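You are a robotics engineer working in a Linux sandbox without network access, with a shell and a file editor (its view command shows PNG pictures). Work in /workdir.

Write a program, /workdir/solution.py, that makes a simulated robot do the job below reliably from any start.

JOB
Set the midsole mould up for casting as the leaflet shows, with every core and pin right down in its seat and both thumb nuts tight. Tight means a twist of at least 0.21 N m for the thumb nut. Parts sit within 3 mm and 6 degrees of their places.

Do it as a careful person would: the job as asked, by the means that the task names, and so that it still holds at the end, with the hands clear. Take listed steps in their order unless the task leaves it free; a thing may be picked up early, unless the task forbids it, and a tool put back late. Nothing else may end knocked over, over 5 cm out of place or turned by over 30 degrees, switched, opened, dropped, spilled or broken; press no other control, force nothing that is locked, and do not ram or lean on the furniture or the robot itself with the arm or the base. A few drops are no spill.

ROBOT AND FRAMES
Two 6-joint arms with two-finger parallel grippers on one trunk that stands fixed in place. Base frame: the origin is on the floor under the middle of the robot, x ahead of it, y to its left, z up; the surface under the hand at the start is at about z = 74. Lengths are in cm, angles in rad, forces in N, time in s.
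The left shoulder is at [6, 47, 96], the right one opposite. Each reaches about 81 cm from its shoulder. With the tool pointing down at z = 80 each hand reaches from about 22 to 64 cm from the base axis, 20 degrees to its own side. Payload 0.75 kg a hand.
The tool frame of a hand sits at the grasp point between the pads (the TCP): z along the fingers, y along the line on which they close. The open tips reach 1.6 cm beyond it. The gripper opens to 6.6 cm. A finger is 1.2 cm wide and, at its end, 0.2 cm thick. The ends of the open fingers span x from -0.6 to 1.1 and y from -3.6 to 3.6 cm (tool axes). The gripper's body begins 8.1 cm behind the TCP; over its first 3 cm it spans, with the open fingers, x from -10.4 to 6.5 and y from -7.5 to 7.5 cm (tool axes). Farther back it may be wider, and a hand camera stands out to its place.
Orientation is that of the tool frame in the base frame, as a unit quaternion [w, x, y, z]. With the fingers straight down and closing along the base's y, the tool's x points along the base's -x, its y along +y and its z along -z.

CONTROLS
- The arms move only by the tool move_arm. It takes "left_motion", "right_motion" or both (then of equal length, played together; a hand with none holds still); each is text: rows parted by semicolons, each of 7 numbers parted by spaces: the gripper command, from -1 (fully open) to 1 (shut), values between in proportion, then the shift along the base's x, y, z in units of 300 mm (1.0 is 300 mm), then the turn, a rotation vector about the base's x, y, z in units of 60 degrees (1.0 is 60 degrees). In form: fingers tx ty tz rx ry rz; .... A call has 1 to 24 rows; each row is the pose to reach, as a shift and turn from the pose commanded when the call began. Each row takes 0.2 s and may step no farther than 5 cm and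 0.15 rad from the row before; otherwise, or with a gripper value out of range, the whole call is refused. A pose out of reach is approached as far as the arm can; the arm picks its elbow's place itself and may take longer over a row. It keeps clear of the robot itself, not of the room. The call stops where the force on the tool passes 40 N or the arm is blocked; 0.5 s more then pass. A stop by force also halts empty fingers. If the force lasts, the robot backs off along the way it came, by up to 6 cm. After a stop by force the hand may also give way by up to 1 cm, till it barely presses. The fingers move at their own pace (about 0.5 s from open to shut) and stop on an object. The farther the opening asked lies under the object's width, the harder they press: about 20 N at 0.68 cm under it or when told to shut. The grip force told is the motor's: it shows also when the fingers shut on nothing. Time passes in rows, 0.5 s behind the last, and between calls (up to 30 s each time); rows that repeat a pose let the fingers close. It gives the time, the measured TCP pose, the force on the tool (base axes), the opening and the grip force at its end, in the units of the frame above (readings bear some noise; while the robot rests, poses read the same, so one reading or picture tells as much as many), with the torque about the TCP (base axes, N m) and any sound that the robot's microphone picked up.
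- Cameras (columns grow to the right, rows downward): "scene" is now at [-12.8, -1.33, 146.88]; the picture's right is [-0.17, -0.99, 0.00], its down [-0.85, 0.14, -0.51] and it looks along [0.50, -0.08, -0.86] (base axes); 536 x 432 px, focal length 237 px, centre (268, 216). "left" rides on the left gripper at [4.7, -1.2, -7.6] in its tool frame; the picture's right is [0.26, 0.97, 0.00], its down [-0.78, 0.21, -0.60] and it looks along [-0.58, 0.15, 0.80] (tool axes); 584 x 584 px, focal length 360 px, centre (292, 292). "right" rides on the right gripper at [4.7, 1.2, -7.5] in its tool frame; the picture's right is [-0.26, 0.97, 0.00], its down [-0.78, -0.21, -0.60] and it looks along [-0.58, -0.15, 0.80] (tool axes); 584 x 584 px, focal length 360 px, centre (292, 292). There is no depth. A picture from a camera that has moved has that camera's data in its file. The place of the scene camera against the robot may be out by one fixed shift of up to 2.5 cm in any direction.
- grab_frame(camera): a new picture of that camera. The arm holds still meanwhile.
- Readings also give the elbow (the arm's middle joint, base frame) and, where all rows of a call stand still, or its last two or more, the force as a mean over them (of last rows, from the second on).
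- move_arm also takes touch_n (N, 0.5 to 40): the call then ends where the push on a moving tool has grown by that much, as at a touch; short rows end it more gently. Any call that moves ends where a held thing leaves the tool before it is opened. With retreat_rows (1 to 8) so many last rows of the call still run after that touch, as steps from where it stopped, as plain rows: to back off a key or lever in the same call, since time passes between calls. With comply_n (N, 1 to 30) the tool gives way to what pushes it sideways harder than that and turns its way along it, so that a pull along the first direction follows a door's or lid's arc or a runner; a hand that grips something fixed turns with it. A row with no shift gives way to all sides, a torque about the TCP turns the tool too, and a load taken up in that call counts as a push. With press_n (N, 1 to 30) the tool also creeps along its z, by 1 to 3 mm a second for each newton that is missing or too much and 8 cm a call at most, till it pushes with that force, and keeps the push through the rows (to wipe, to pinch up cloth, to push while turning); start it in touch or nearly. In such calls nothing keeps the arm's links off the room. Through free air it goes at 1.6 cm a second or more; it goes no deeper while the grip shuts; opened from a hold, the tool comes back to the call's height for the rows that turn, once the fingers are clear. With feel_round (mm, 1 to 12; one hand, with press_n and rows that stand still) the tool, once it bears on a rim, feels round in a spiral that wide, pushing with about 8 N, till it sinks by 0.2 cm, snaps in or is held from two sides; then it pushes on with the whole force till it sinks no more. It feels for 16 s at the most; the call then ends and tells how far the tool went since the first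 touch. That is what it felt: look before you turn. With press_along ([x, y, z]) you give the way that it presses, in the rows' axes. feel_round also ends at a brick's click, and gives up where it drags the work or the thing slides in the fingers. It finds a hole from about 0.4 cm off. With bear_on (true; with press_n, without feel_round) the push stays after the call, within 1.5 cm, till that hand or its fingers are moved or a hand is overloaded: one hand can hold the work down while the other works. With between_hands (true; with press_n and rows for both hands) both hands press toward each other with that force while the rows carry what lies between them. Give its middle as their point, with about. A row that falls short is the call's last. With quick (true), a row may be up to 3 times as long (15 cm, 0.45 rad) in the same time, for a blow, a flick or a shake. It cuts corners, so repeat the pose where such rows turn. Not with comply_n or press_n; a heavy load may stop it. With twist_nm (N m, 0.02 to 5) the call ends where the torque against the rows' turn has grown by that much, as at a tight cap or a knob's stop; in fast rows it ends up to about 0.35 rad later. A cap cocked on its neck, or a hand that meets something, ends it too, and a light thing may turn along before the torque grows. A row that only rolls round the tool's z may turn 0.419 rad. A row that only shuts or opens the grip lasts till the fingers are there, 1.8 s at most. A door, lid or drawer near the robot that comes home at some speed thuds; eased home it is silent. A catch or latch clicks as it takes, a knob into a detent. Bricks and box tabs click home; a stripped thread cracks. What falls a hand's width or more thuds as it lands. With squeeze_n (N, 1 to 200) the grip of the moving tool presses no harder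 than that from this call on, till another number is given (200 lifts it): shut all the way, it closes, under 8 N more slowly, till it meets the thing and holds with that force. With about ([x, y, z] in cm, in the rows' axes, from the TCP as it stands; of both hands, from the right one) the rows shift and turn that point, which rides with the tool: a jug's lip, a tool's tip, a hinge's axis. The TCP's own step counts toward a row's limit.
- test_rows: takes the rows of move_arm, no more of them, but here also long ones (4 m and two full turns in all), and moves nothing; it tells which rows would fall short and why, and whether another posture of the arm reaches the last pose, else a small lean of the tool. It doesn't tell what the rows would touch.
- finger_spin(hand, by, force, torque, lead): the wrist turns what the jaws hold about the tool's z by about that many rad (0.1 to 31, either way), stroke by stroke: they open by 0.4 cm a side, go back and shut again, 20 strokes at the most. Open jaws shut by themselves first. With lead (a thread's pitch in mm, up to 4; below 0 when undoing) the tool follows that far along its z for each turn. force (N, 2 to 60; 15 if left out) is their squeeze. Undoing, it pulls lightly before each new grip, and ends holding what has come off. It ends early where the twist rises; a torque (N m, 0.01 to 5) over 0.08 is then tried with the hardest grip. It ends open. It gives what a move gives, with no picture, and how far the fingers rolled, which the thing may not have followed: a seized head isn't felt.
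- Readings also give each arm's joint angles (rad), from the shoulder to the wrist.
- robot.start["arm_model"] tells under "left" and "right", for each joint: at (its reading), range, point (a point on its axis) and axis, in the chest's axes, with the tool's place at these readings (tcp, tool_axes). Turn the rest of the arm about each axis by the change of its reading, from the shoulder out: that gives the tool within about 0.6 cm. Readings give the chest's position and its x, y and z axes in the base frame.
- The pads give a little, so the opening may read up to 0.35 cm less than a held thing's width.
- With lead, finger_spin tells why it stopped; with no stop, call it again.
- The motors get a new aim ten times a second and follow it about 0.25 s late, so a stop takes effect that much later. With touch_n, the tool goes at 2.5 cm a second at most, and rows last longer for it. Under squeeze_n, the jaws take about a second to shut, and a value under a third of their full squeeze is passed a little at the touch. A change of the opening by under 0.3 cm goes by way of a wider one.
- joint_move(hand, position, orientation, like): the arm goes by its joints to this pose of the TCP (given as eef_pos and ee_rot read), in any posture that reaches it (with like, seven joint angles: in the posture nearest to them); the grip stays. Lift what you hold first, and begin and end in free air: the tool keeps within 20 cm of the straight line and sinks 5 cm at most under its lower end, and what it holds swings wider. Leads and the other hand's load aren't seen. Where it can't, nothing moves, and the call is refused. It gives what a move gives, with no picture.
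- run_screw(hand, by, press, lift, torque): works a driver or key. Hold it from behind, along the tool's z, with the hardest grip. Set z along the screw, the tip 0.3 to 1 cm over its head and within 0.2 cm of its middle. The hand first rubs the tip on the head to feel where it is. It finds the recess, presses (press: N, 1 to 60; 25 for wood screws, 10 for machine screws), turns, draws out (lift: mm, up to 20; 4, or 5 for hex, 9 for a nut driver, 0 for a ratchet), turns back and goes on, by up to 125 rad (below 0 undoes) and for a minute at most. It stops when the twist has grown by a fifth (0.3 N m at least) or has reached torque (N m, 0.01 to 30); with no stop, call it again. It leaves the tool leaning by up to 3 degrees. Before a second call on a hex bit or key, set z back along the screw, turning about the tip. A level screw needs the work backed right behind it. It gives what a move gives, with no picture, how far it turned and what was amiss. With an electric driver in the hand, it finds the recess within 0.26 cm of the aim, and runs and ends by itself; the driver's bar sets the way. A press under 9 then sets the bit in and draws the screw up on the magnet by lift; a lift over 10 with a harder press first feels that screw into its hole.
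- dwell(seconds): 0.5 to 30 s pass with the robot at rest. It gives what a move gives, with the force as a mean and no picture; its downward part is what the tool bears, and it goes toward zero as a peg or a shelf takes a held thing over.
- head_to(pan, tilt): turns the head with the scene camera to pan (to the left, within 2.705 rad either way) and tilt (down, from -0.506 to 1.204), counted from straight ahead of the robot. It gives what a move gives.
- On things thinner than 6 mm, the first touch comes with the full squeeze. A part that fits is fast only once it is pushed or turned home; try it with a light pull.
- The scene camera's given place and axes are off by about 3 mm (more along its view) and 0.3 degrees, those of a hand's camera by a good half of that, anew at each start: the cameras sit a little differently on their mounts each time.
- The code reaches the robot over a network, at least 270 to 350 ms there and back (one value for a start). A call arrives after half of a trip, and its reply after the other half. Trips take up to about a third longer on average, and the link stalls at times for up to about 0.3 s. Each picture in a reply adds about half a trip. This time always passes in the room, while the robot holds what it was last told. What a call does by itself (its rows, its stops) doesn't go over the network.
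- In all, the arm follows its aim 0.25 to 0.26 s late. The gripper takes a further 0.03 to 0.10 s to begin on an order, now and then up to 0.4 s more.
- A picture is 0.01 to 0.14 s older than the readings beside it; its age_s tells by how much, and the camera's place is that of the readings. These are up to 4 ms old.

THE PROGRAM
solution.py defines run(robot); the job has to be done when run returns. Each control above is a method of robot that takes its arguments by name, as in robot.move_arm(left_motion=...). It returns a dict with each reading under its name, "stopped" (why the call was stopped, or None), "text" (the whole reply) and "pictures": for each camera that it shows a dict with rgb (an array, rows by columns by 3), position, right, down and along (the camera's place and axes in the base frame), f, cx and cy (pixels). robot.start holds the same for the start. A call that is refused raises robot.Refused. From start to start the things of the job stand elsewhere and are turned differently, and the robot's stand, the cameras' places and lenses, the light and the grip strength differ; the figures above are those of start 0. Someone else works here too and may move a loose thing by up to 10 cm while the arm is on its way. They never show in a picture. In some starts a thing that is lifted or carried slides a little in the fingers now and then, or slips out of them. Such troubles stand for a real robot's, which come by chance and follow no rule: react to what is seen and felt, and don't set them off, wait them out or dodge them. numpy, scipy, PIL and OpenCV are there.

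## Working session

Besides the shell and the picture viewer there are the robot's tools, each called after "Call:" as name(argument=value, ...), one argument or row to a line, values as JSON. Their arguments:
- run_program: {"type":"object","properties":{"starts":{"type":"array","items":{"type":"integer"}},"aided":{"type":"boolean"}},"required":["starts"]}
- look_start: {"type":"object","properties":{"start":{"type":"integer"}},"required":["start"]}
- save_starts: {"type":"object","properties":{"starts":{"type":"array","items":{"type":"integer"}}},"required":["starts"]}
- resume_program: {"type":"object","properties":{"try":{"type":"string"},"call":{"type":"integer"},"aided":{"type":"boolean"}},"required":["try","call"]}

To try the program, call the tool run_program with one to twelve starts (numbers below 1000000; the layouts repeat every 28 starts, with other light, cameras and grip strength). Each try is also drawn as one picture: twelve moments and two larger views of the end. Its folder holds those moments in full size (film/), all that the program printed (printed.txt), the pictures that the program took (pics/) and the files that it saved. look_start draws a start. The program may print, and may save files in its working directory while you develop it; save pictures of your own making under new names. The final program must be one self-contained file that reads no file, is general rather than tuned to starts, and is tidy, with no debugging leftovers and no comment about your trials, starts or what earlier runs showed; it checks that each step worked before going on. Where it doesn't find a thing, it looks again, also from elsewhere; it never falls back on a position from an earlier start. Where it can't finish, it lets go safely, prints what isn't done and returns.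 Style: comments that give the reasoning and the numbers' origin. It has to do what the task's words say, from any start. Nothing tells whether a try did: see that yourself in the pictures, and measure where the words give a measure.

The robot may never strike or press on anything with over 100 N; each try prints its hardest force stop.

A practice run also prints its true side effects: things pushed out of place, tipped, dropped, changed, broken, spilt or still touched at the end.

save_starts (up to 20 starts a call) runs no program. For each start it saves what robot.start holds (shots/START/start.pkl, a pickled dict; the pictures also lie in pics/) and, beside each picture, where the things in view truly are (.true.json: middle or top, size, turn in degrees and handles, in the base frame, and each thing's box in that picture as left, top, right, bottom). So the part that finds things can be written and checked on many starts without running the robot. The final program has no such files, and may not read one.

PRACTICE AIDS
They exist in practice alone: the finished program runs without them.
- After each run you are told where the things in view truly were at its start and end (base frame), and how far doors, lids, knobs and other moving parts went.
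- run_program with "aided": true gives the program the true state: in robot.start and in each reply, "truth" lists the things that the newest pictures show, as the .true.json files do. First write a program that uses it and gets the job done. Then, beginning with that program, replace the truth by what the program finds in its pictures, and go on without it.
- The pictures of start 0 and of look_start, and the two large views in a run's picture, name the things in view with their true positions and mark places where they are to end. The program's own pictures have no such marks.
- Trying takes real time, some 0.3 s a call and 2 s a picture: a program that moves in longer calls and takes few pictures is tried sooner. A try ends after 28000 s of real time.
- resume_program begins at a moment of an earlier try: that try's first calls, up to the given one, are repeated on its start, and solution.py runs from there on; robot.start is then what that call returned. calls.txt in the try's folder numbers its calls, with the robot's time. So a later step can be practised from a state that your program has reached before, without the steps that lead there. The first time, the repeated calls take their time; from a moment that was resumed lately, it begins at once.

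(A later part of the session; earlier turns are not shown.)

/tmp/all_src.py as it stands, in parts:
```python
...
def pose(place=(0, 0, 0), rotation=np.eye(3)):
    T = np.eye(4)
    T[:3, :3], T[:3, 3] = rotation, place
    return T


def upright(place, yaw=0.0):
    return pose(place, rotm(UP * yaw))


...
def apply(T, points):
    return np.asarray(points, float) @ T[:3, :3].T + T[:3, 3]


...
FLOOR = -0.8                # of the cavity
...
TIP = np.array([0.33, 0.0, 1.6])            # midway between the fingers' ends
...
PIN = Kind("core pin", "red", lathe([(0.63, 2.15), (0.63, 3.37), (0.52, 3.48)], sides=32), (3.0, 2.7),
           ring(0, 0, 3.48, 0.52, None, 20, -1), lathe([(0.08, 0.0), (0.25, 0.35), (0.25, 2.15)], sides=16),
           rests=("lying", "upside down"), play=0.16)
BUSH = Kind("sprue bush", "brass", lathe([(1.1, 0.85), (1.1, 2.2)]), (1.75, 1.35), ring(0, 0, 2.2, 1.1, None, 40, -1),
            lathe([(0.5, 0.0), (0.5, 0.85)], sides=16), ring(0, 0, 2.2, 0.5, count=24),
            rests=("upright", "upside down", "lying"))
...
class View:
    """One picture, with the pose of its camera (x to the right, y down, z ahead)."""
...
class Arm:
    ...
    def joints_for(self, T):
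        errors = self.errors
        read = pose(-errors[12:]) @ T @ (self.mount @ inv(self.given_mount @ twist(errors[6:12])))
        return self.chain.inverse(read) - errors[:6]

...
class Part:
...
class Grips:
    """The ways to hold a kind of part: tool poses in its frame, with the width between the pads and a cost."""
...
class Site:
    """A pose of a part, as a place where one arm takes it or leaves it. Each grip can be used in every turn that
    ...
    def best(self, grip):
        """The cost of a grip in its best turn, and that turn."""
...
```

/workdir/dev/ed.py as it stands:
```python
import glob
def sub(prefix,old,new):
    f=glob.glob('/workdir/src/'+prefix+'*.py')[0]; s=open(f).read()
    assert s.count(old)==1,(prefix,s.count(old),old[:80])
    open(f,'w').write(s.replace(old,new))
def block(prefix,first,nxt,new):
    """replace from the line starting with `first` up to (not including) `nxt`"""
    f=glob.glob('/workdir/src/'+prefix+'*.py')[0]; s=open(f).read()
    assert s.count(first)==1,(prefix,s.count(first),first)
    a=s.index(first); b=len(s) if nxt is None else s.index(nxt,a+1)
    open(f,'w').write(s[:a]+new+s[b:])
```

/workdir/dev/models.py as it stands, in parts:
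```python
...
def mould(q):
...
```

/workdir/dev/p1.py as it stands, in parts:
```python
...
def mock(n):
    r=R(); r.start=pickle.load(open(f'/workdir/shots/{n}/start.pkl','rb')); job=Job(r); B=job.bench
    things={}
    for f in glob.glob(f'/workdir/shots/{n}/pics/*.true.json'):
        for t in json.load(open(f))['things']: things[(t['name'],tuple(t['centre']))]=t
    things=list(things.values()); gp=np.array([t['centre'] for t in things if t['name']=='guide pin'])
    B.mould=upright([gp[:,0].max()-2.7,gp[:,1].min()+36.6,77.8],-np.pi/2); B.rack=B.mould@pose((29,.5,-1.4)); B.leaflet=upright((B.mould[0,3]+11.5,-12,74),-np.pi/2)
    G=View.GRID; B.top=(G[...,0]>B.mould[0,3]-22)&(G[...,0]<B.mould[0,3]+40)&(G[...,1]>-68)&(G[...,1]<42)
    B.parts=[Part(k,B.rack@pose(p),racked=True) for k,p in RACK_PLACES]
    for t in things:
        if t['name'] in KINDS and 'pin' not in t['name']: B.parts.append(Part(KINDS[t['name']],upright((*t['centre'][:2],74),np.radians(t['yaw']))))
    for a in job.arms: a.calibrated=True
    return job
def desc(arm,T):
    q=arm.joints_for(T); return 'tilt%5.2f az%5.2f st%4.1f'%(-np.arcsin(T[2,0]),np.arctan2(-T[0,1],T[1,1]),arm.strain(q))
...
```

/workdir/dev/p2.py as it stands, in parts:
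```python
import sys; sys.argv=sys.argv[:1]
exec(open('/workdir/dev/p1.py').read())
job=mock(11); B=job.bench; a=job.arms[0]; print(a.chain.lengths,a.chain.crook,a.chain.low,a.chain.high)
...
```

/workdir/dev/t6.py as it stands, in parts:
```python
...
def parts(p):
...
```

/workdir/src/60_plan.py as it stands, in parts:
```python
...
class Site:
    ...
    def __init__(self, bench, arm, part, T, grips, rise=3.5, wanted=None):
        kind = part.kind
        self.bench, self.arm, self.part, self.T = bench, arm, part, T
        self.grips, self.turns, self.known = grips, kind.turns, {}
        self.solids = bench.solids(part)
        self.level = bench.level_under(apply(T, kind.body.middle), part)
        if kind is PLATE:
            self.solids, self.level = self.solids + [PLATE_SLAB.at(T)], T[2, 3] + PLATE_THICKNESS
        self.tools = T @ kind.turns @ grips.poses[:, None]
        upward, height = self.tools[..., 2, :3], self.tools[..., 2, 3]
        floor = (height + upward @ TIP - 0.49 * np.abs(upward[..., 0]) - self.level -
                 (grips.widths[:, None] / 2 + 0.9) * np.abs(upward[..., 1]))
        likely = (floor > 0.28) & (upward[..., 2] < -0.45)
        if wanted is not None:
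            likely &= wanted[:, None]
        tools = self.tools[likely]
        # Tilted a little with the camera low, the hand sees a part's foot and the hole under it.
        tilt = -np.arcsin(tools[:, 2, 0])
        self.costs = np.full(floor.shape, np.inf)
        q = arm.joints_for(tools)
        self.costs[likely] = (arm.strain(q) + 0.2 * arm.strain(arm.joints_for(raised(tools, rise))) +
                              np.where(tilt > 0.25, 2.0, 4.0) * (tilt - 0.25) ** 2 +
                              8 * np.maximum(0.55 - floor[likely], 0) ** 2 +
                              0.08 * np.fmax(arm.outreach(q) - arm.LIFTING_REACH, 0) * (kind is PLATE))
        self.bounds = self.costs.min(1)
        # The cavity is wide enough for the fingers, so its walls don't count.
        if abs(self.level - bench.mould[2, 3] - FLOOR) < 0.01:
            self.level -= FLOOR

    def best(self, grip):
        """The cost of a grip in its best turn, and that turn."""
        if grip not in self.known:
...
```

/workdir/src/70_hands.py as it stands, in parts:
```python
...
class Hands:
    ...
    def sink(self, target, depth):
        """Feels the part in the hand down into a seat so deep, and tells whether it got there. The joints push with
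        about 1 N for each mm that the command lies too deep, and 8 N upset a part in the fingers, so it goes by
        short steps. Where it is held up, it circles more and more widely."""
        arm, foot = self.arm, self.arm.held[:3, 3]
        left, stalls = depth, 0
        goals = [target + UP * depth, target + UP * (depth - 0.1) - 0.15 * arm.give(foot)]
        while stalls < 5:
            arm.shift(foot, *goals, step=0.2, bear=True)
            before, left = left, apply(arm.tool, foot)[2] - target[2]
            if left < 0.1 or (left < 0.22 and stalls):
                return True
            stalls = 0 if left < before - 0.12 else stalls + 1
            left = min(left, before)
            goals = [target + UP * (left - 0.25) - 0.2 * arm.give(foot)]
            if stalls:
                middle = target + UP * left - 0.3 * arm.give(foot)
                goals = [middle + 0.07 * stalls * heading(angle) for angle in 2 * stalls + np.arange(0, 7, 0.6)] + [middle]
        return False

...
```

```bash
cd /workdir; python3 - <<'E'
exec(open('/workdir/dev/ed.py').read())
sub('60','''        likely = (floor > 0.28)''','''        if abs(self.level - bench.mould[2, 3] - FLOOR) < 0.01:
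            # The cavity is wide enough for the fingers, so its walls don't count. They may come down to its floor,
            # since a core that is well into its pocket drops the rest of the way.
            self.level, floor = bench.mould[2, 3], floor + 0.3
        likely = (floor > 0.28)''')
sub('60','''        # The cavity is wide enough for the fingers, so its walls don't count.
        if abs(self.level - bench.mould[2, 3] - FLOOR) < 0.01:
            self.level -= FLOOR
''','')
sub('70','(left < 0.22 and stalls)','(left < min(0.3, depth / 2) and stalls)')
s=open('/workdir/dev/p1.py').read()
s=s.replace("    G=View.GRID;","    for t in things:\n        if t['name']=='leaflet': B.leaflet=upright((*t['centre'][:2],74),np.radians(t['yaw']))@pose((0,-6.75,0))\n    G=View.GRID;")
s=s.replace("B.mould[0,3]+11.5,-12","B.mould[0,3]+17.5,-9")
open('/workdir/dev/p1.py','w').write(s)
E
cat > dev/p3.py <<'E'
exec(open('/workdir/dev/p1.py').read().split("if __name__")[0])
job=mock(11); B=job.bench
B.parts=[p for p in B.parts if p.kind is PIN or p.kind is BUSH]
for seats in job.steps[:6]:
    for s in seats: p=Part(s.kind,B.mould@s.offset); p.loose=False; B.parts.append(p)
grips=Grips(PIN); part=B.parts[0]
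for seat in job.steps[6][0::3]:
  for arm in job.arms:
    t=Site(B,arm,part,B.mould@seat.offset,grips,3.5); out=[]
    for g in np.argsort(t.bounds+grips.costs)[:np.isfinite(t.bounds).sum()]:
        c,turn=t.best(g)
        if c<np.inf: out.append((c+grips.costs[g],g,turn))
    print(seat.offset[:2,3],arm.side,np.isfinite(t.bounds).sum(),len(out))
    for c,g,turn in sorted(out,key=lambda o:o[0])[:7]:
        T=t.T@turn@grips.poses[g]; srcs=[Site(B,arm,p,p.T,grips).best(g)[0] for p in B.parts[:6]]
        print('   %.1f'%c,desc(arm,T),apply(grips.poses[g],TIP).round(2),arm.joints_for(T).round(2),np.round(srcs,1))
E
python3 dev/p3.py
```

```text
[-5.    1.79] right 24 0
[-5.    1.79] left 17 17
   3.2 tilt 0.87 az-0.59 st 0.9 [0. 0. 3.] [-0.78  1.08  0.88  0.43  0.35 -0.52] [inf inf inf inf inf inf]
   3.2 tilt 0.87 az-0.79 st 1.0 [0.19 0.   2.84] [-0.72  1.08  0.88 -0.16  0.31  0.2 ] [inf inf inf inf inf inf]
   3.2 tilt 0.79 az-0.79 st 1.0 [0. 0. 3.] [-0.72  1.11  0.76 -0.1   0.48  0.13] [inf inf inf inf inf inf]
   3.4 tilt 0.79 az-0.79 st 1.4 [0.18 0.   2.82] [-0.72  1.13  0.74 -0.1   0.49  0.13] [inf inf inf inf inf inf]
   3.9 tilt 0.96 az-0.39 st 1.0 [0. 0. 3.] [-0.84  1.11  0.88  0.99  0.43 -1.21] [inf inf inf inf inf inf]
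   4.4 tilt 0.96 az-0.39 st 1.3 [0.2  0.   2.86] [-0.84  1.12  0.86  0.98  0.44 -1.2 ] [inf inf inf inf inf inf]
   5.7 tilt 1.05 az-0.39 st 1.4 [0.22 0.   2.88] [-0.84  1.11  0.93  1.33  0.4  -1.55] [inf inf inf inf inf inf]
[-5.   -1.94] right 36 33
   4.4 tilt 0.61 az 0.20 st 0.5 [0.14 0.   2.8 ] [ 0.83  1.05  0.81 -0.48  0.83  0.88] [1.  0.9 1.  1.  1.  1. ]
   4.5 tilt 0.70 az 0.20 st 0.2 [0.16 0.   2.81] [ 0.85  1.01  0.93 -0.64  0.72  1.04] [1.3 1.2 1.3 1.2 1.3 1.3]
   4.9 tilt 0.79 az 0.20 st 0.3 [0.18 0.   2.82] [ 0.86  0.99  1.03 -0.83  0.64  1.23] [1.6 1.5 1.6 1.5 1.6 1.5]
   5.0 tilt 0.87 az 0.20 st 0.5 [0. 0. 3.] [ 0.88  0.97  1.11 -1.06  0.59  1.46] [1.6 1.5 1.6 1.5 1.5 1.5]
   5.0 tilt 0.61 az 0.20 st 0.4 [0. 0. 3.] [ 0.83  1.04  0.83 -0.48  0.82  0.89] [0.7 0.6 0.8 0.7 0.8 0.7]
   5.0 tilt 0.79 az 0.20 st 0.3 [0. 0. 3.] [ 0.87  0.98  1.04 -0.83  0.63  1.23] [1.2 1.2 1.2 1.2 1.2 1.2]
   5.1 tilt 0.70 az 0.20 st 0.2 [0. 0. 3.] [ 0.85  1.    0.95 -0.64  0.71  1.04] [0.9 0.9 1.  0.9 1.  0.9]
[-5.   -1.94] left 24 19
   1.7 tilt 0.70 az-0.98 st 0.3 [0.16 0.   2.81] [-0.72  1.05  0.85 -0.31  0.58  0.46] [inf inf inf inf inf inf]
   2.0 tilt 0.70 az-0.98 st 0.2 [0. 0. 3.] [-0.72  1.04  0.87 -0.31  0.58  0.47] [inf inf inf inf inf inf]
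   2.2 tilt 0.79 az-0.98 st 0.4 [0.18 0.   2.82] [-0.71  1.01  0.98 -0.47  0.43  0.62] [inf inf inf inf inf inf]
   2.4 tilt 0.79 az-0.98 st 0.4 [0. 0. 3.] [-0.71  1.    0.99 -0.47  0.42  0.63] [inf inf inf inf inf inf]
   2.5 tilt 0.61 az-0.79 st 0.9 [0.14 0.   2.8 ] [-0.77  1.09  0.72 -0.02  0.71  0.03] [inf inf inf inf inf inf]
   2.5 tilt 0.61 az-0.79 st 0.7 [0. 0. 3.] [-0.77  1.08  0.74 -0.02  0.71  0.03] [inf inf inf inf inf inf]
   3.3 tilt 0.87 az-0.98 st 1.1 [0.19 0.   2.84] [-0.71  0.99  1.07 -0.76  0.31  0.91] [inf inf inf inf inf inf]
```

```bash
cd /workdir; ls; ls src dev; wc -l src/*
```

```text
dev
pics
runs
shots
solution.py
src
start0
view
dev:
a3.py
ba.py
ba1.py
ba2.py
ba3.py
base0.py
build.py
c1.py
c2.py
col.py
dbg.py
e1.py
e2.py
e3.py
e4.py
e5.py
ed.py
er1.py
er2.py
er3.py
err.pkl
g1.py
g2.py
j1.py
j2.py
j3.py
j4.py
j5.py
k1.py
kin.py
lib.py
models.py
mont.py
mould.json
mv.py
p1.py
p2.py
p3.py
plate.json
r1.py
r2.py
s1.py
spy.py
t1.py
t2.py
t3.py
t4.py
t4b.py
t5.py
t6.py
t7.py
trk.py
x0.py
x1.py
x2.py
x3.py
x4.py
x5.py
x6.py
x7.py
x8.py
y1.py
y2.py
y3.py

src:
00_head.py
10_solids.py
20_shapes.py
25_parts.py
30_vision.py
40_arm.py
50_bench.py
60_plan.py
70_hands.py
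80_job.py
   110 src/00_head.py
   137 src/10_solids.py
   109 src/20_shapes.py
   104 src/25_parts.py
   240 src/30_vision.py
   333 src/40_arm.py
   239 src/50_bench.py
   282 src/60_plan.py
   288 src/70_hands.py
   284 src/80_job.py
  2126 total
```

```bash
cd /workdir; cat src/00_head* src/10_solids* src/20_shapes* src/25_parts*
```

```text
"""Sets the midsole mould up for casting, in the order of its leaflet.

Lengths are in cm and angles in rad. A pose is a 4 x 4 matrix; a twist is a shift and a rotation vector.
"""
from contextlib import suppress

import cv2
import numpy as np
from scipy.interpolate import CubicSpline
from scipy.spatial import ConvexHull
from scipy.spatial.transform import Rotation


class Setback(Exception):
    """A step didn't go as planned. The job then looks again and tries anew."""


class Lost(Setback):
    """A part is no longer at the place where it was."""

    def __init__(self, place, message):
        super().__init__(message)
        self.place = place


class Missing(Setback):
    """Trying anew wouldn't help."""


# ---------------------------------------------------------------- poses

UP = np.array([0.0, 0.0, 1.0])


def unit(v):
    v = np.asarray(v, float)
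    return v / np.maximum(np.linalg.norm(v, axis=-1, keepdims=True), 1e-9)


def rotm(vector):
    return cv2.Rodrigues(np.array(vector, float))[0]


def rotv(matrix):
    return Rotation.from_matrix(matrix).as_rotvec()


def wrap(angle, period=2 * np.pi):
    return (angle + period / 2) % period - period / 2


def pose(place=(0, 0, 0), rotation=np.eye(3)):
    T = np.eye(4)
    T[:3, :3], T[:3, 3] = rotation, place
    return T


def upright(place, yaw=0.0):
    return pose(place, rotm(UP * yaw))


def inv(T):
    return pose(-T[:3, :3].T @ T[:3, 3], T[:3, :3].T)


def apply(T, points):
    return np.asarray(points, float) @ T[:3, :3].T + T[:3, 3]


def raised(T, height):
    return pose(UP * height) @ T


def twist(x):
    return pose(x[:3], rotm(x[3:]))


def untwist(T):
    return np.r_[T[:3, 3], rotv(T[:3, :3])]


def adjoint(T):
    """Turns a small twist in T's own frame into the same twist in the frame that T is given in."""
    R = T[:3, :3]
    return np.block([[R, np.cross(T[:3, 3], R.T).T], [np.zeros((3, 3)), R]])


def between(A, B, share):
    turn = rotv(B[:3, :3] @ A[:3, :3].T)
    return pose(A[:3, 3] + share * (B[:3, 3] - A[:3, 3]), rotm(share * turn) @ A[:3, :3])


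def heading(angle):
    return np.array([np.cos(angle), np.sin(angle), 0.0])


def yaw_of(T):
    return np.arctan2(T[1, 0], T[0, 0])


def lean_of(T):
    return np.arccos(np.clip(T[2, 2], -1, 1))


def apart(A, B):
    return np.linalg.norm(A[:3, 3] - B[:3, 3])


def spread(*deviations):
    return np.diag(np.square(np.array(deviations, float)))


# ---------------------------------------------------------------- solids and their edges

class Solid:
    """A convex body. It serves as an obstacle, as a thing that hides others and as an outline to look for."""

    def __init__(self, points, planes=None):
        self.points = np.asarray(points, float)
        if planes is None:
            planes = np.unique(ConvexHull(self.points).equations.round(4), axis=0)
        self.planes = planes
        self.middle = (self.points.min(0) + self.points.max(0)) / 2
        self.radius = np.linalg.norm(self.points - self.middle, axis=1).max()

    def at(self, T):
        normals = self.planes[:, :3] @ T[:3, :3].T
        return Solid(apply(T, self.points), np.c_[normals, self.planes[:, 3] - normals @ T[:3, 3]])

    def blunted(self):
        """The eight-sided prism round an upright body; it is quicker to test against."""
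        angle = np.arange(8) * np.pi / 4
        normals = np.vstack([np.c_[np.cos(angle), np.sin(angle), np.zeros(8)], UP, -UP])
        return Solid(self.points[::max(1, len(self.points) // 32) | 1],
                     np.c_[normals, -(self.points @ normals.T).max(0)])

    def gap(self, points):
        """Distance to the surface: below 0 inside, and somewhat too small off the corners."""
        return (points @ self.planes[:, :3].T + self.planes[:, 3]).max(-1)

    def dots(self, step):
        """Points all over the surface."""
        low, high = self.points.min(0), self.points.max(0)
        grid = np.stack(np.meshgrid(*(np.linspace(a, b, int((b - a) / step) + 2) for a, b in zip(low, high))), -1)
        return np.vstack([self.points, grid[np.abs(self.gap(grid) + step / 4) < step / 3]])

    def hit(self, eye, rays, margin=0.0):
        """At which multiple of each ray from the eye the body begins (infinite where it is missed)."""
        height = self.planes[:, :3] @ eye + self.planes[:, 3] - margin
        slope = rays @ self.planes[:, :3].T
        reach = -height / np.where(np.abs(slope) < 1e-9, 1e-9, slope)
        enter = np.where(slope < 0, reach, 0).max(-1)
        leave = np.where(slope >= 0, reach, np.inf).min(-1)
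        return np.where(enter < leave, enter, np.inf)

    def hides(self, points, eye, margin=0.0):
        return self.hit(eye, points - eye, margin) < 1

    def outline(self, eye, colour, step=0.12, weight=1.0, either=False):
        """The silhouette from the eye, as edges. The colour is stronger inside it."""
        ahead = unit(self.middle - eye)
        across = unit(np.cross(ahead, [0.31, 0.57, 0.13]))
        rays = self.points - eye
        flat = rays @ np.c_[across, np.cross(ahead, across)] / (rays @ ahead)[:, None]
        order = cv2.convexHull(flat.astype(np.float32), returnPoints=False)[:, 0]
        order = np.r_[order, order[0]]
        run = np.r_[0, np.cumsum(np.linalg.norm(np.diff(flat[order], axis=0), axis=1))]
        marks = np.arange(0, run[-1], step / np.linalg.norm(self.middle - eye))
        side = np.searchsorted(run, marks, side="right") - 1
        start, along = self.points[order[side]], np.diff(self.points[order], axis=0)[side]
        points = start + along * ((marks - run[side]) / np.diff(run)[side])[:, None]
        return edges(points, unit(along), unit(self.middle - points), colour, weight, either)


def box(x, y, z):
    return Solid([(a, b, c) for a in x for b in y for c in z])


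def lathe(profile, oval=1.0, sides=48):
    """A round body from (radius, height) pairs; oval is its width as a share of its length."""
    angle = np.arange(sides) * 2 * np.pi / sides
    return Solid(np.vstack([np.c_[r * np.cos(angle), oval * r * np.sin(angle), np.full(sides, z)]
                            for r, z in profile]))


# Mixes of red, green and blue that set each thing off. All are linear, so blur doesn't shift an edge. The bench is
# green, so grey leans on red; the green core is set off by having far less red than the bench has.
GREY = np.array([0.6, 0.1, 0.3])
RED = np.array([1.0, -0.7, -0.3])
YELLOW = np.array([0.9, 0.1, -1.0])
BLUE = np.array([-0.3, -0.7, 1.0])
GREEN = np.array([-1.5, 1.0, 0.0])
MIXES = {"steel": GREY, "red": RED, "brass": YELLOW, "blue": BLUE, "green": GREEN}

# The hues, as logarithms of red over green and of blue over green. These hardly change with the light.
HUES = {"bench": (-0.32, -0.2), "steel": (0.0, 0.0), "red": (1.6, -0.3), "brass": (0.25, -1.25), "blue": (-1.0, 0.75),
        "green": (-1.5, -0.7)}


def edges(points, along, toward, colour=GREY, weight=1.0, either=False):
    """A table of edge points: place (0:3), direction (3:6), the side on which the colour is stronger (6:9), that
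    colour (9:12), weight (12), and whether either side may be the stronger one (13)."""
    count = len(points)
    columns = [np.broadcast_to(np.asarray(c, float), (count, 3)) for c in (points, along, toward, colour)]
    return np.column_stack(columns + [np.full(count, weight), np.full(count, float(either))])


def ring(x, y, z, a, b=None, count=16, outward=1, **style):
    b = a if b is None else b
    angle = np.arange(count) * 2 * np.pi / count
    cos, sin, zero = np.cos(angle), np.sin(angle), np.zeros(count)
    return edges(np.c_[x + a * cos, y + b * sin, z + zero], unit(np.c_[-a * sin, b * cos, zero]),
                 outward * unit(np.c_[b * cos, a * sin, zero]), **style)


def line(start, end, toward, count, **style):
    start, end = np.array(start, float), np.array(end, float)
    share = (np.arange(count)[:, None] + 0.5) / count
    return edges(start + share * (end - start), unit(end - start), toward, **style)


def frame(x, y, z, step, outward=1, **style):
    """The edges of a level rectangle."""
    nx, ny = (max(2, round((side[1] - side[0]) / step)) for side in (x, y))
    return np.vstack([line((x[0], y[k], z), (x[1], y[k], z), (0, sign * outward, 0), nx, **style)
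                      for k, sign in ((0, -1), (1, 1))] +
                     [line((x[k], y[0], z), (x[k], y[1], z), (sign * outward, 0, 0), ny, **style)
                      for k, sign in ((0, -1), (1, 1))])


def facing(table, eye, least):
    """The edges whose stronger side lies toward the eye (least above 0) or away from it (below 0)."""
    toward = ((eye - table[:, :3]) * table[:, 6:9]).sum(1)
    return table[toward > least if least > 0 else toward < least]


def unhidden(table, eye, solids, margin=0.1):
    for solid in solids:
        table = table[~solid.hides(table[:, :3], eye, margin)]
    return table


def edges_at(T, table):
    moved = table.copy()
    moved[:, :3] = apply(T, table[:, :3])
    moved[:, 3:6], moved[:, 6:9] = table[:, 3:6] @ T[:3, :3].T, table[:, 6:9] @ T[:3, :3].T
    return moved


# ---------------------------------------------------------------- the things of the job
# Sizes were measured on the things themselves, in pictures from several sides.

BENCH = 74.0                # height of the bench top

# The mould's frame lies in the middle of its top face, with x toward the toe. So does the plate's, once it is on.
MOULD_HEIGHT = 3.8
FLOOR = -0.8                # of the cavity
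PLATE_THICKNESS = 0.8
GUIDE_HOLES = [(-7.8, 3.9), (8.2, -3.9), (-7.8, -3.9)]
PIN_HOLES = [(-5.0, 1.79), (0.6, 2.16), (4.7, 2.53), (-5.0, -1.94), (0.6, -2.41), (4.7, -2.33)]
STUDS = [(-11.6, 0.0), (11.6, 0.0)]
HEEL_SEAT, BALL_SEAT, ARCH_SEAT, SPRUE_HOLE = (-5.2, 0.0), (2.9, 0.0), (-1.4, -0.2), (6.6, 0.3)
CAVITY = CubicSpline(np.arange(22), [
    (-7.99, -0.01), (-7.51, 1.47), (-6.44, 2.3), (-5.21, 2.3), (-3.01, 2.05), (-1.01, 2.1), (0.46, 2.5), (2.3, 2.95),
    (4.49, 2.95), (6.31, 2.7), (7.68, 1.95), (7.98, 0.3), (7.56, -1.23), (6.54, -2.4), (4.99, -2.9), (3.0, -3.13),
    (1.0, -3.04), (-1.5, -2.73), (-4.0, -2.56), (-5.81, -2.47), (-7.35, -1.72), (-7.99, -0.01)], bc_type="periodic")
CAVITY_OUTLINE = CAVITY(np.arange(0, 21, 0.25)).astype(np.float32)

MOULD_BLOCK = box((-13.5, 13.5), (-5.5, 5.5), (-3.0, 0.0))
MOULD_BASE = box((-15.5, 15.5), (-6.5, 6.5), (-MOULD_HEIGHT, -3.0))
# The block again, as a floor and four walls, for what it hides.
MOULD_PIECES = ([box((-13.5, 13.5), (-5.5, 5.5), (-3.0, FLOOR))] +
                [box(x, (-5.5, 5.5), (FLOOR, 0.0)) for x in ((-13.5, -7.9), (7.9, 13.5))] +
                [Solid([(x, y, z) for x, inner in ((-8, heel), (8, toe)) for y in (inner, outer) for z in (FLOOR, 0.0)])
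                 for heel, toe, outer in ((2.0, 3.0, 5.5), (-2.3, -3.3, -5.5))])
STUD_SOLIDS = [lathe([(0.42, 0.0), (0.42, 2.0)], sides=10).at(pose((x, y, 0))) for x, y in STUDS]
PLATE_SLAB = box((-13.2, 13.2), (-5.2, 5.2), (0.0, PLATE_THICKNESS))
PLATE_HANDLE = box((-2.5, -1.1), (-2.4, 2.4), (PLATE_THICKNESS, 3.2))


def cavity_rim():
    """The rim on the side of -y; the other side looks much like the floor behind it."""
    marks = np.arange(10.5, 22.0, 0.25)
    along = unit(CAVITY(marks, 1))
    zero = np.zeros(len(marks))
    return edges(np.c_[CAVITY(marks), zero], np.c_[along, zero], np.c_[-along[:, 1], along[:, 0], zero], weight=0.3)


MOULD_TOP = np.vstack([frame((-13.5, 13.5), (-5.5, 5.5), 0, 0.45, -1), cavity_rim()] +
                      [ring(x, y, 0, 0.62, count=24) for x, y in GUIDE_HOLES])
MOULD_FLOOR = np.vstack([ring(x, y, FLOOR, 0.285, count=12) for x, y in PIN_HOLES] +
                        [ring(*HEEL_SEAT, FLOOR, 1.34, 1.14, 28), ring(*BALL_SEAT, FLOOR, 1.545, 1.44, 28),
                         frame((-2.75, -0.05), (-0.95, 0.55), FLOOR, 0.35)])
MOULD_FOOT = frame((-13.5, 13.5), (-5.5, 5.5), -3.0, 0.9, -1, weight=0.4)
PLATE_TOP = edges_at(pose(UP * PLATE_THICKNESS), np.vstack(
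    [frame((-13.2, 13.2), (-5.2, 5.2), 0, 0.45, -1), ring(*SPRUE_HOLE, 0, 0.53),
     ring(*HEEL_SEAT, 0, 1.44, 1.24, 28), ring(*BALL_SEAT, 0, 1.635, 1.535, 28)] +
    [ring(x, y, 0, 0.635, count=24) for x, y in GUIDE_HOLES] + [ring(x, y, 0, 0.31, count=12) for x, y in PIN_HOLES] +
    [ring(x, y, 0, 0.47) for x, y in STUDS]))
HANDLE_FOOT = frame((-2.4, -1.2), (-2.4, 2.4), PLATE_THICKNESS, 0.5, weight=0.5)
HANDLE_TOP = frame((-2.4, -1.2), (-2.4, 2.4), 3.2, 0.5, weight=0.5)

# The leaflet is an A3 board that leans back on a prop. Its frame lies in the middle of its lower edge, with y behind.
LEAFLET_WEDGE = Solid([(x, y, z) for x in (-21, 21) for y, z in ((0, 0), (13.5, 27.5), (19.3, 0))])
LEAFLET_EDGES = np.vstack([line((-21, 0, 0), (21, 0, 0), UP, 40),
                           line((-21, 13.5, 27.5), (21, 13.5, 27.5), -UP, 20, weight=0.5)] +
                          [line((x, 0, 0), (x, 13.5, 27.5), (-x, 0, 0), 20) for x in (-21, 21)])


def mould_edges(eye):
    floor = MOULD_FLOOR[:, :3]
    passing = floor + (eye - floor) * (FLOOR / (FLOOR - eye[2]))
    clear = [cv2.pointPolygonTest(CAVITY_OUTLINE, (float(x), float(y)), True) > 0.12 for x, y, _ in passing]
    return unhidden(np.vstack([MOULD_TOP, MOULD_FLOOR[clear], facing(MOULD_FOOT, eye, -2.0)]), eye, STUD_SOLIDS)


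# ---------------------------------------------------------------- the gripper, in its tool frame

def finger_edges(width):
    """The edges of the two black fingers that show against the bench from the hand's camera."""
    tables = []
    for side in (-1, 1):
        def corner(x, out, z):
            return x, side * (width / 2 + out), z
        tables += [line(corner(-0.157, 0.02, 1.6), corner(-1.8, 0.473, -3.0), (0, -side, 0), 30),
                   line(corner(0.809, 0.315, 1.6), corner(1.449, 1.604, -1.5), (0, side, 0), 20),
                   line(corner(-0.06, 0.02, 1.6), corner(0.71, 0.02, 1.6), (0, 0, 1), 8)]
    return np.vstack(tables)


# Sections of a finger: z, least x, most x, and how far its inner and outer face lie beyond the opening.
FINGER = np.array([(1.6, -0.16, 0.81, 0.0, 0.32), (0.0, -0.75, 1.2, 0.1, 1.0), (-3.0, -1.8, 1.9, 0.3, 2.1),
                   (-5.7, -2.9, 3.2, 0.0, 2.4), (-8.1, -2.2, 2.2, 0.0, 2.4)])
TIP = np.array([0.33, 0.0, 1.6])            # midway between the fingers' ends


def finger_corners(sections, width, side):
    return [(x, side * (width / 2 + out), z) for z, low, high, inner, outer in sections
            for x in (low, (low + high) / 2, high) for out in (inner, outer)]


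def finger_solids(width):
    return [Solid(finger_corners(piece, width, side)) for side in (-1, 1) for piece in (FINGER[:3], FINGER[2:])]


def finger_dots(width):
    sections = np.vstack([np.linspace(a, b, 5)[:-1] for a, b in zip(FINGER, FINGER[1:])])
    return np.array(finger_corners(sections, width, -1) + finger_corners(sections, width, 1))


def body_solids(camera_side):
    """The rail, the camera, the motor's housing and the wrist."""
    return [box((-2.5, 2.5), (-7.5, 7.5), (-10.2, -8.0)),
            box((2.5, 6.7), (1.2 * camera_side - 2.6, 1.2 * camera_side + 2.6), (-10.5, -7.0)),
            box((-10.5, -2.5), (-3.2, 3.2), (-14.0, -9.6)),
            box((-3.5, 3.5), (-3.8, 3.8), (-23.0, -10.0))]


# ---------------------------------------------------------------- the loose parts and their rack

class Kind:
    """A sort of part. Its frame lies in the middle of its foot, with x along its length.

    body is the piece that the fingers take, at one of the heights in holds, and stem a piece below it. rim is the
    border of the top face and marks are other edges on that face. period is the turn after which the part looks the
    same (0 if round). rests names the ways in which it can lie on a level surface. play is how far from the middle
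    of its seat it still finds its way in."""

    def __init__(self, name, hue, body, holds=(), rim=None, stem=None, marks=None, period=0.0, rests=("upright",),
                 play=0.08):
        self.name, self.hue, self.body, self.rim, self.stem, self.period = name, hue, body, rim, stem, period
        self.holds, self.colour, self.play = holds, MIXES[hue], play
        self.marks = np.zeros((0, 14)) if marks is None else marks
        self.length, self.width = np.ptp(body.points[:, :2], axis=0)
        self.neck, self.height = body.points[:, 2].min(), body.points[:, 2].max()
        self.solids = [body] if stem is None else [body, stem]
        self.hulls = [solid.blunted() for solid in self.solids]
        self.dots = np.vstack([hull.dots(1.2) for hull in self.hulls])
        ways = {"upright": np.eye(4), "lying": pose(UP * self.width / 2, rotm((np.pi / 2, 0, 0))),
                "upside down": pose(UP * self.height, rotm((np.pi, 0, 0)))}
        self.rests = [ways[way] for way in rests]
        self.turns = np.array([upright((0, 0, 0), yaw) for yaw in np.arange(0, 6.28, period or np.pi / 16)])

    def edges(self, eye):
        steel = self.hue == "steel"
        outline, stem = self.body.outline(eye, self.colour, either=steel), np.zeros((0, 14))
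        if self.stem is not None:
            stem = self.stem.outline(eye, GREY, either=True) if self.hue == "red" else self.stem.outline(eye, self.colour)
            stem = stem[np.isinf(self.body.hit(eye, stem[:, :3] - eye, 0.05))]
            outline = outline[np.isinf(self.stem.hit(eye, outline[:, :3] - eye, 0.05))]
        if eye[2] < self.height + 0.5:
            return np.vstack([outline, stem])

        def frontal(table):
            """A wall seen at a grazing angle mirrors the bench, and then the rim above it looks like the outline."""
            outward = -unit(table[:, 6:9] * [1, 1, 0])
            return np.clip(((unit(eye - table[:, :3]) * outward).sum(1) - 0.2) / 0.3, 0, 1)

        lower = (outline[:, 2] < (self.neck + self.height) / 2) & (np.abs(outline[:, 5]) < 0.7)
        outline[lower, 12] *= frontal(outline[lower])
        rim = facing(self.rim, eye, -1.0)
        crease = frontal(rim) > 0.3
        rim[:, 9:12], rim[:, 13] = np.where(crease[:, None], 0.5, self.colour), crease | steel
        rim[:, 12] = 0.6
        return np.vstack([outline[outline[:, 12] > 0.05], stem, rim, self.marks])


class Plate(Kind):
    def edges(self, eye):
        return np.vstack([unhidden(PLATE_TOP, eye, [PLATE_HANDLE], 0.1),
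                          facing(HANDLE_FOOT, eye, 0.5), facing(HANDLE_TOP, eye, -0.5)])


def oval_core(name, hue, a, b):
    """Both ends are chamfered by 0.1 over 0.24."""
    angle = np.arange(48) * np.pi / 24
    body = Solid(np.vstack([np.c_[(a - less) * np.cos(angle), (b - less) * np.sin(angle), np.full(48, z)]
                            for less, z in ((0.1, 0.0), (0.0, 0.25), (0.0, 1.97), (0.11, 2.2))]))
    return Kind(name, hue, body, (1.5, 1.1), ring(0, 0, 2.2, a - 0.11, b - 0.11, 56, -1), period=np.pi,
                rests=("upright", "lying"), play=0.12)


ARCH = Kind("arch core", "brass", box((-1.28, 1.28), (-0.68, 0.68), (0.02, 1.28)), (1.1,),
            frame((-1.25, 1.25), (-0.65, 0.65), 1.3, 0.15, -1), period=np.pi)
BALL = oval_core("ball core", "green", 1.49, 1.39)
HEEL = oval_core("heel core", "blue", 1.285, 1.09)
GUIDE = Kind("guide pin", "steel", lathe([(0.4, 0.0), (0.6, 0.38), (0.6, 4.02), (0.4, 4.4)], sides=32), (3.3, 2.6),
             ring(0, 0, 4.4, 0.4, None, 18, -1), rests=("lying", "upright"), play=0.16)
PLATE = Plate("cover plate", "steel", PLATE_HANDLE, (2.3,), stem=PLATE_SLAB, period=2 * np.pi, play=0.22)
NUT = Kind("thumb nut", "brass", lathe([(1.465, 0.5), (1.465, 1.5)]), (1.15, 0.85), ring(0, 0, 1.5, 1.465, None, 48, -1),
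           lathe([(0.8, 0.0), (0.8, 0.5)], sides=16), ring(0, 0, 1.5, 0.42, count=24),
           rests=("upright", "upside down", "lying"))
PIN = Kind("core pin", "red", lathe([(0.63, 2.15), (0.63, 3.37), (0.52, 3.48)], sides=32), (3.0, 2.7),
           ring(0, 0, 3.48, 0.52, None, 20, -1), lathe([(0.08, 0.0), (0.25, 0.35), (0.25, 2.15)], sides=16),
           rests=("lying", "upside down"), play=0.16)
BUSH = Kind("sprue bush", "brass", lathe([(1.1, 0.85), (1.1, 2.2)]), (1.75, 1.35), ring(0, 0, 2.2, 1.1, None, 40, -1),
            lathe([(0.5, 0.0), (0.5, 0.85)], sides=16), ring(0, 0, 2.2, 0.5, count=24),
            rests=("upright", "upside down", "lying"))
THREAD = 0.77               # how high a nut stands over the plate when it is just set on its stud
PITCH = 0.125
COLOURED = [ARCH, BALL, HEEL, NUT, PIN, BUSH]

# What a patch of colour stands for until it has been seen from near by.
LUMPS = {hue: Kind("something " + hue, hue, lathe([(1.3, 0.0), (1.3, 2.0)], sides=8)) for hue in MIXES}

# The rack's frame lies in the middle of its top face, with x toward the end that holds the guide pins.
RACK_HEIGHT = 2.4
RACK_BLOCK = box((-9.8, 9.8), (-4.4, 4.4), (-RACK_HEIGHT, 0.0))
RACK_TABS = box((-11.8, 11.8), (-1.0, 1.0), (-RACK_HEIGHT, -1.7))
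RACK_PLACES = ([(PIN, (x, y, -PIN.neck)) for x in (-7.6, -3.8, 0.0) for y in (-2.2, 2.2)] +
               [(GUIDE, (x, y, -1.6)) for x, y in ((7.6, -2.2), (7.6, 2.2), (3.8, 2.2))])
RACK_TOP = frame((-9.8, 9.8), (-4.4, 4.4), 0, 0.4)
RACK_CREASE = frame((-9.8, 9.8), (-4.4, 4.4), 0, 0.4, -1, weight=0.5)
RACK_FOOT = frame((-9.8, 9.8), (-4.4, 4.4), -RACK_HEIGHT, 0.5, weight=0.7)
RACK_HOLE = ring(3.8, -2.2, 0, 0.55, count=24)


def rack_edges(eye):
    return np.vstack([facing(RACK_TOP, eye, -0.01), facing(RACK_FOOT, eye, 2.0), facing(RACK_CREASE, eye, -2.0),
                      RACK_HOLE])
```

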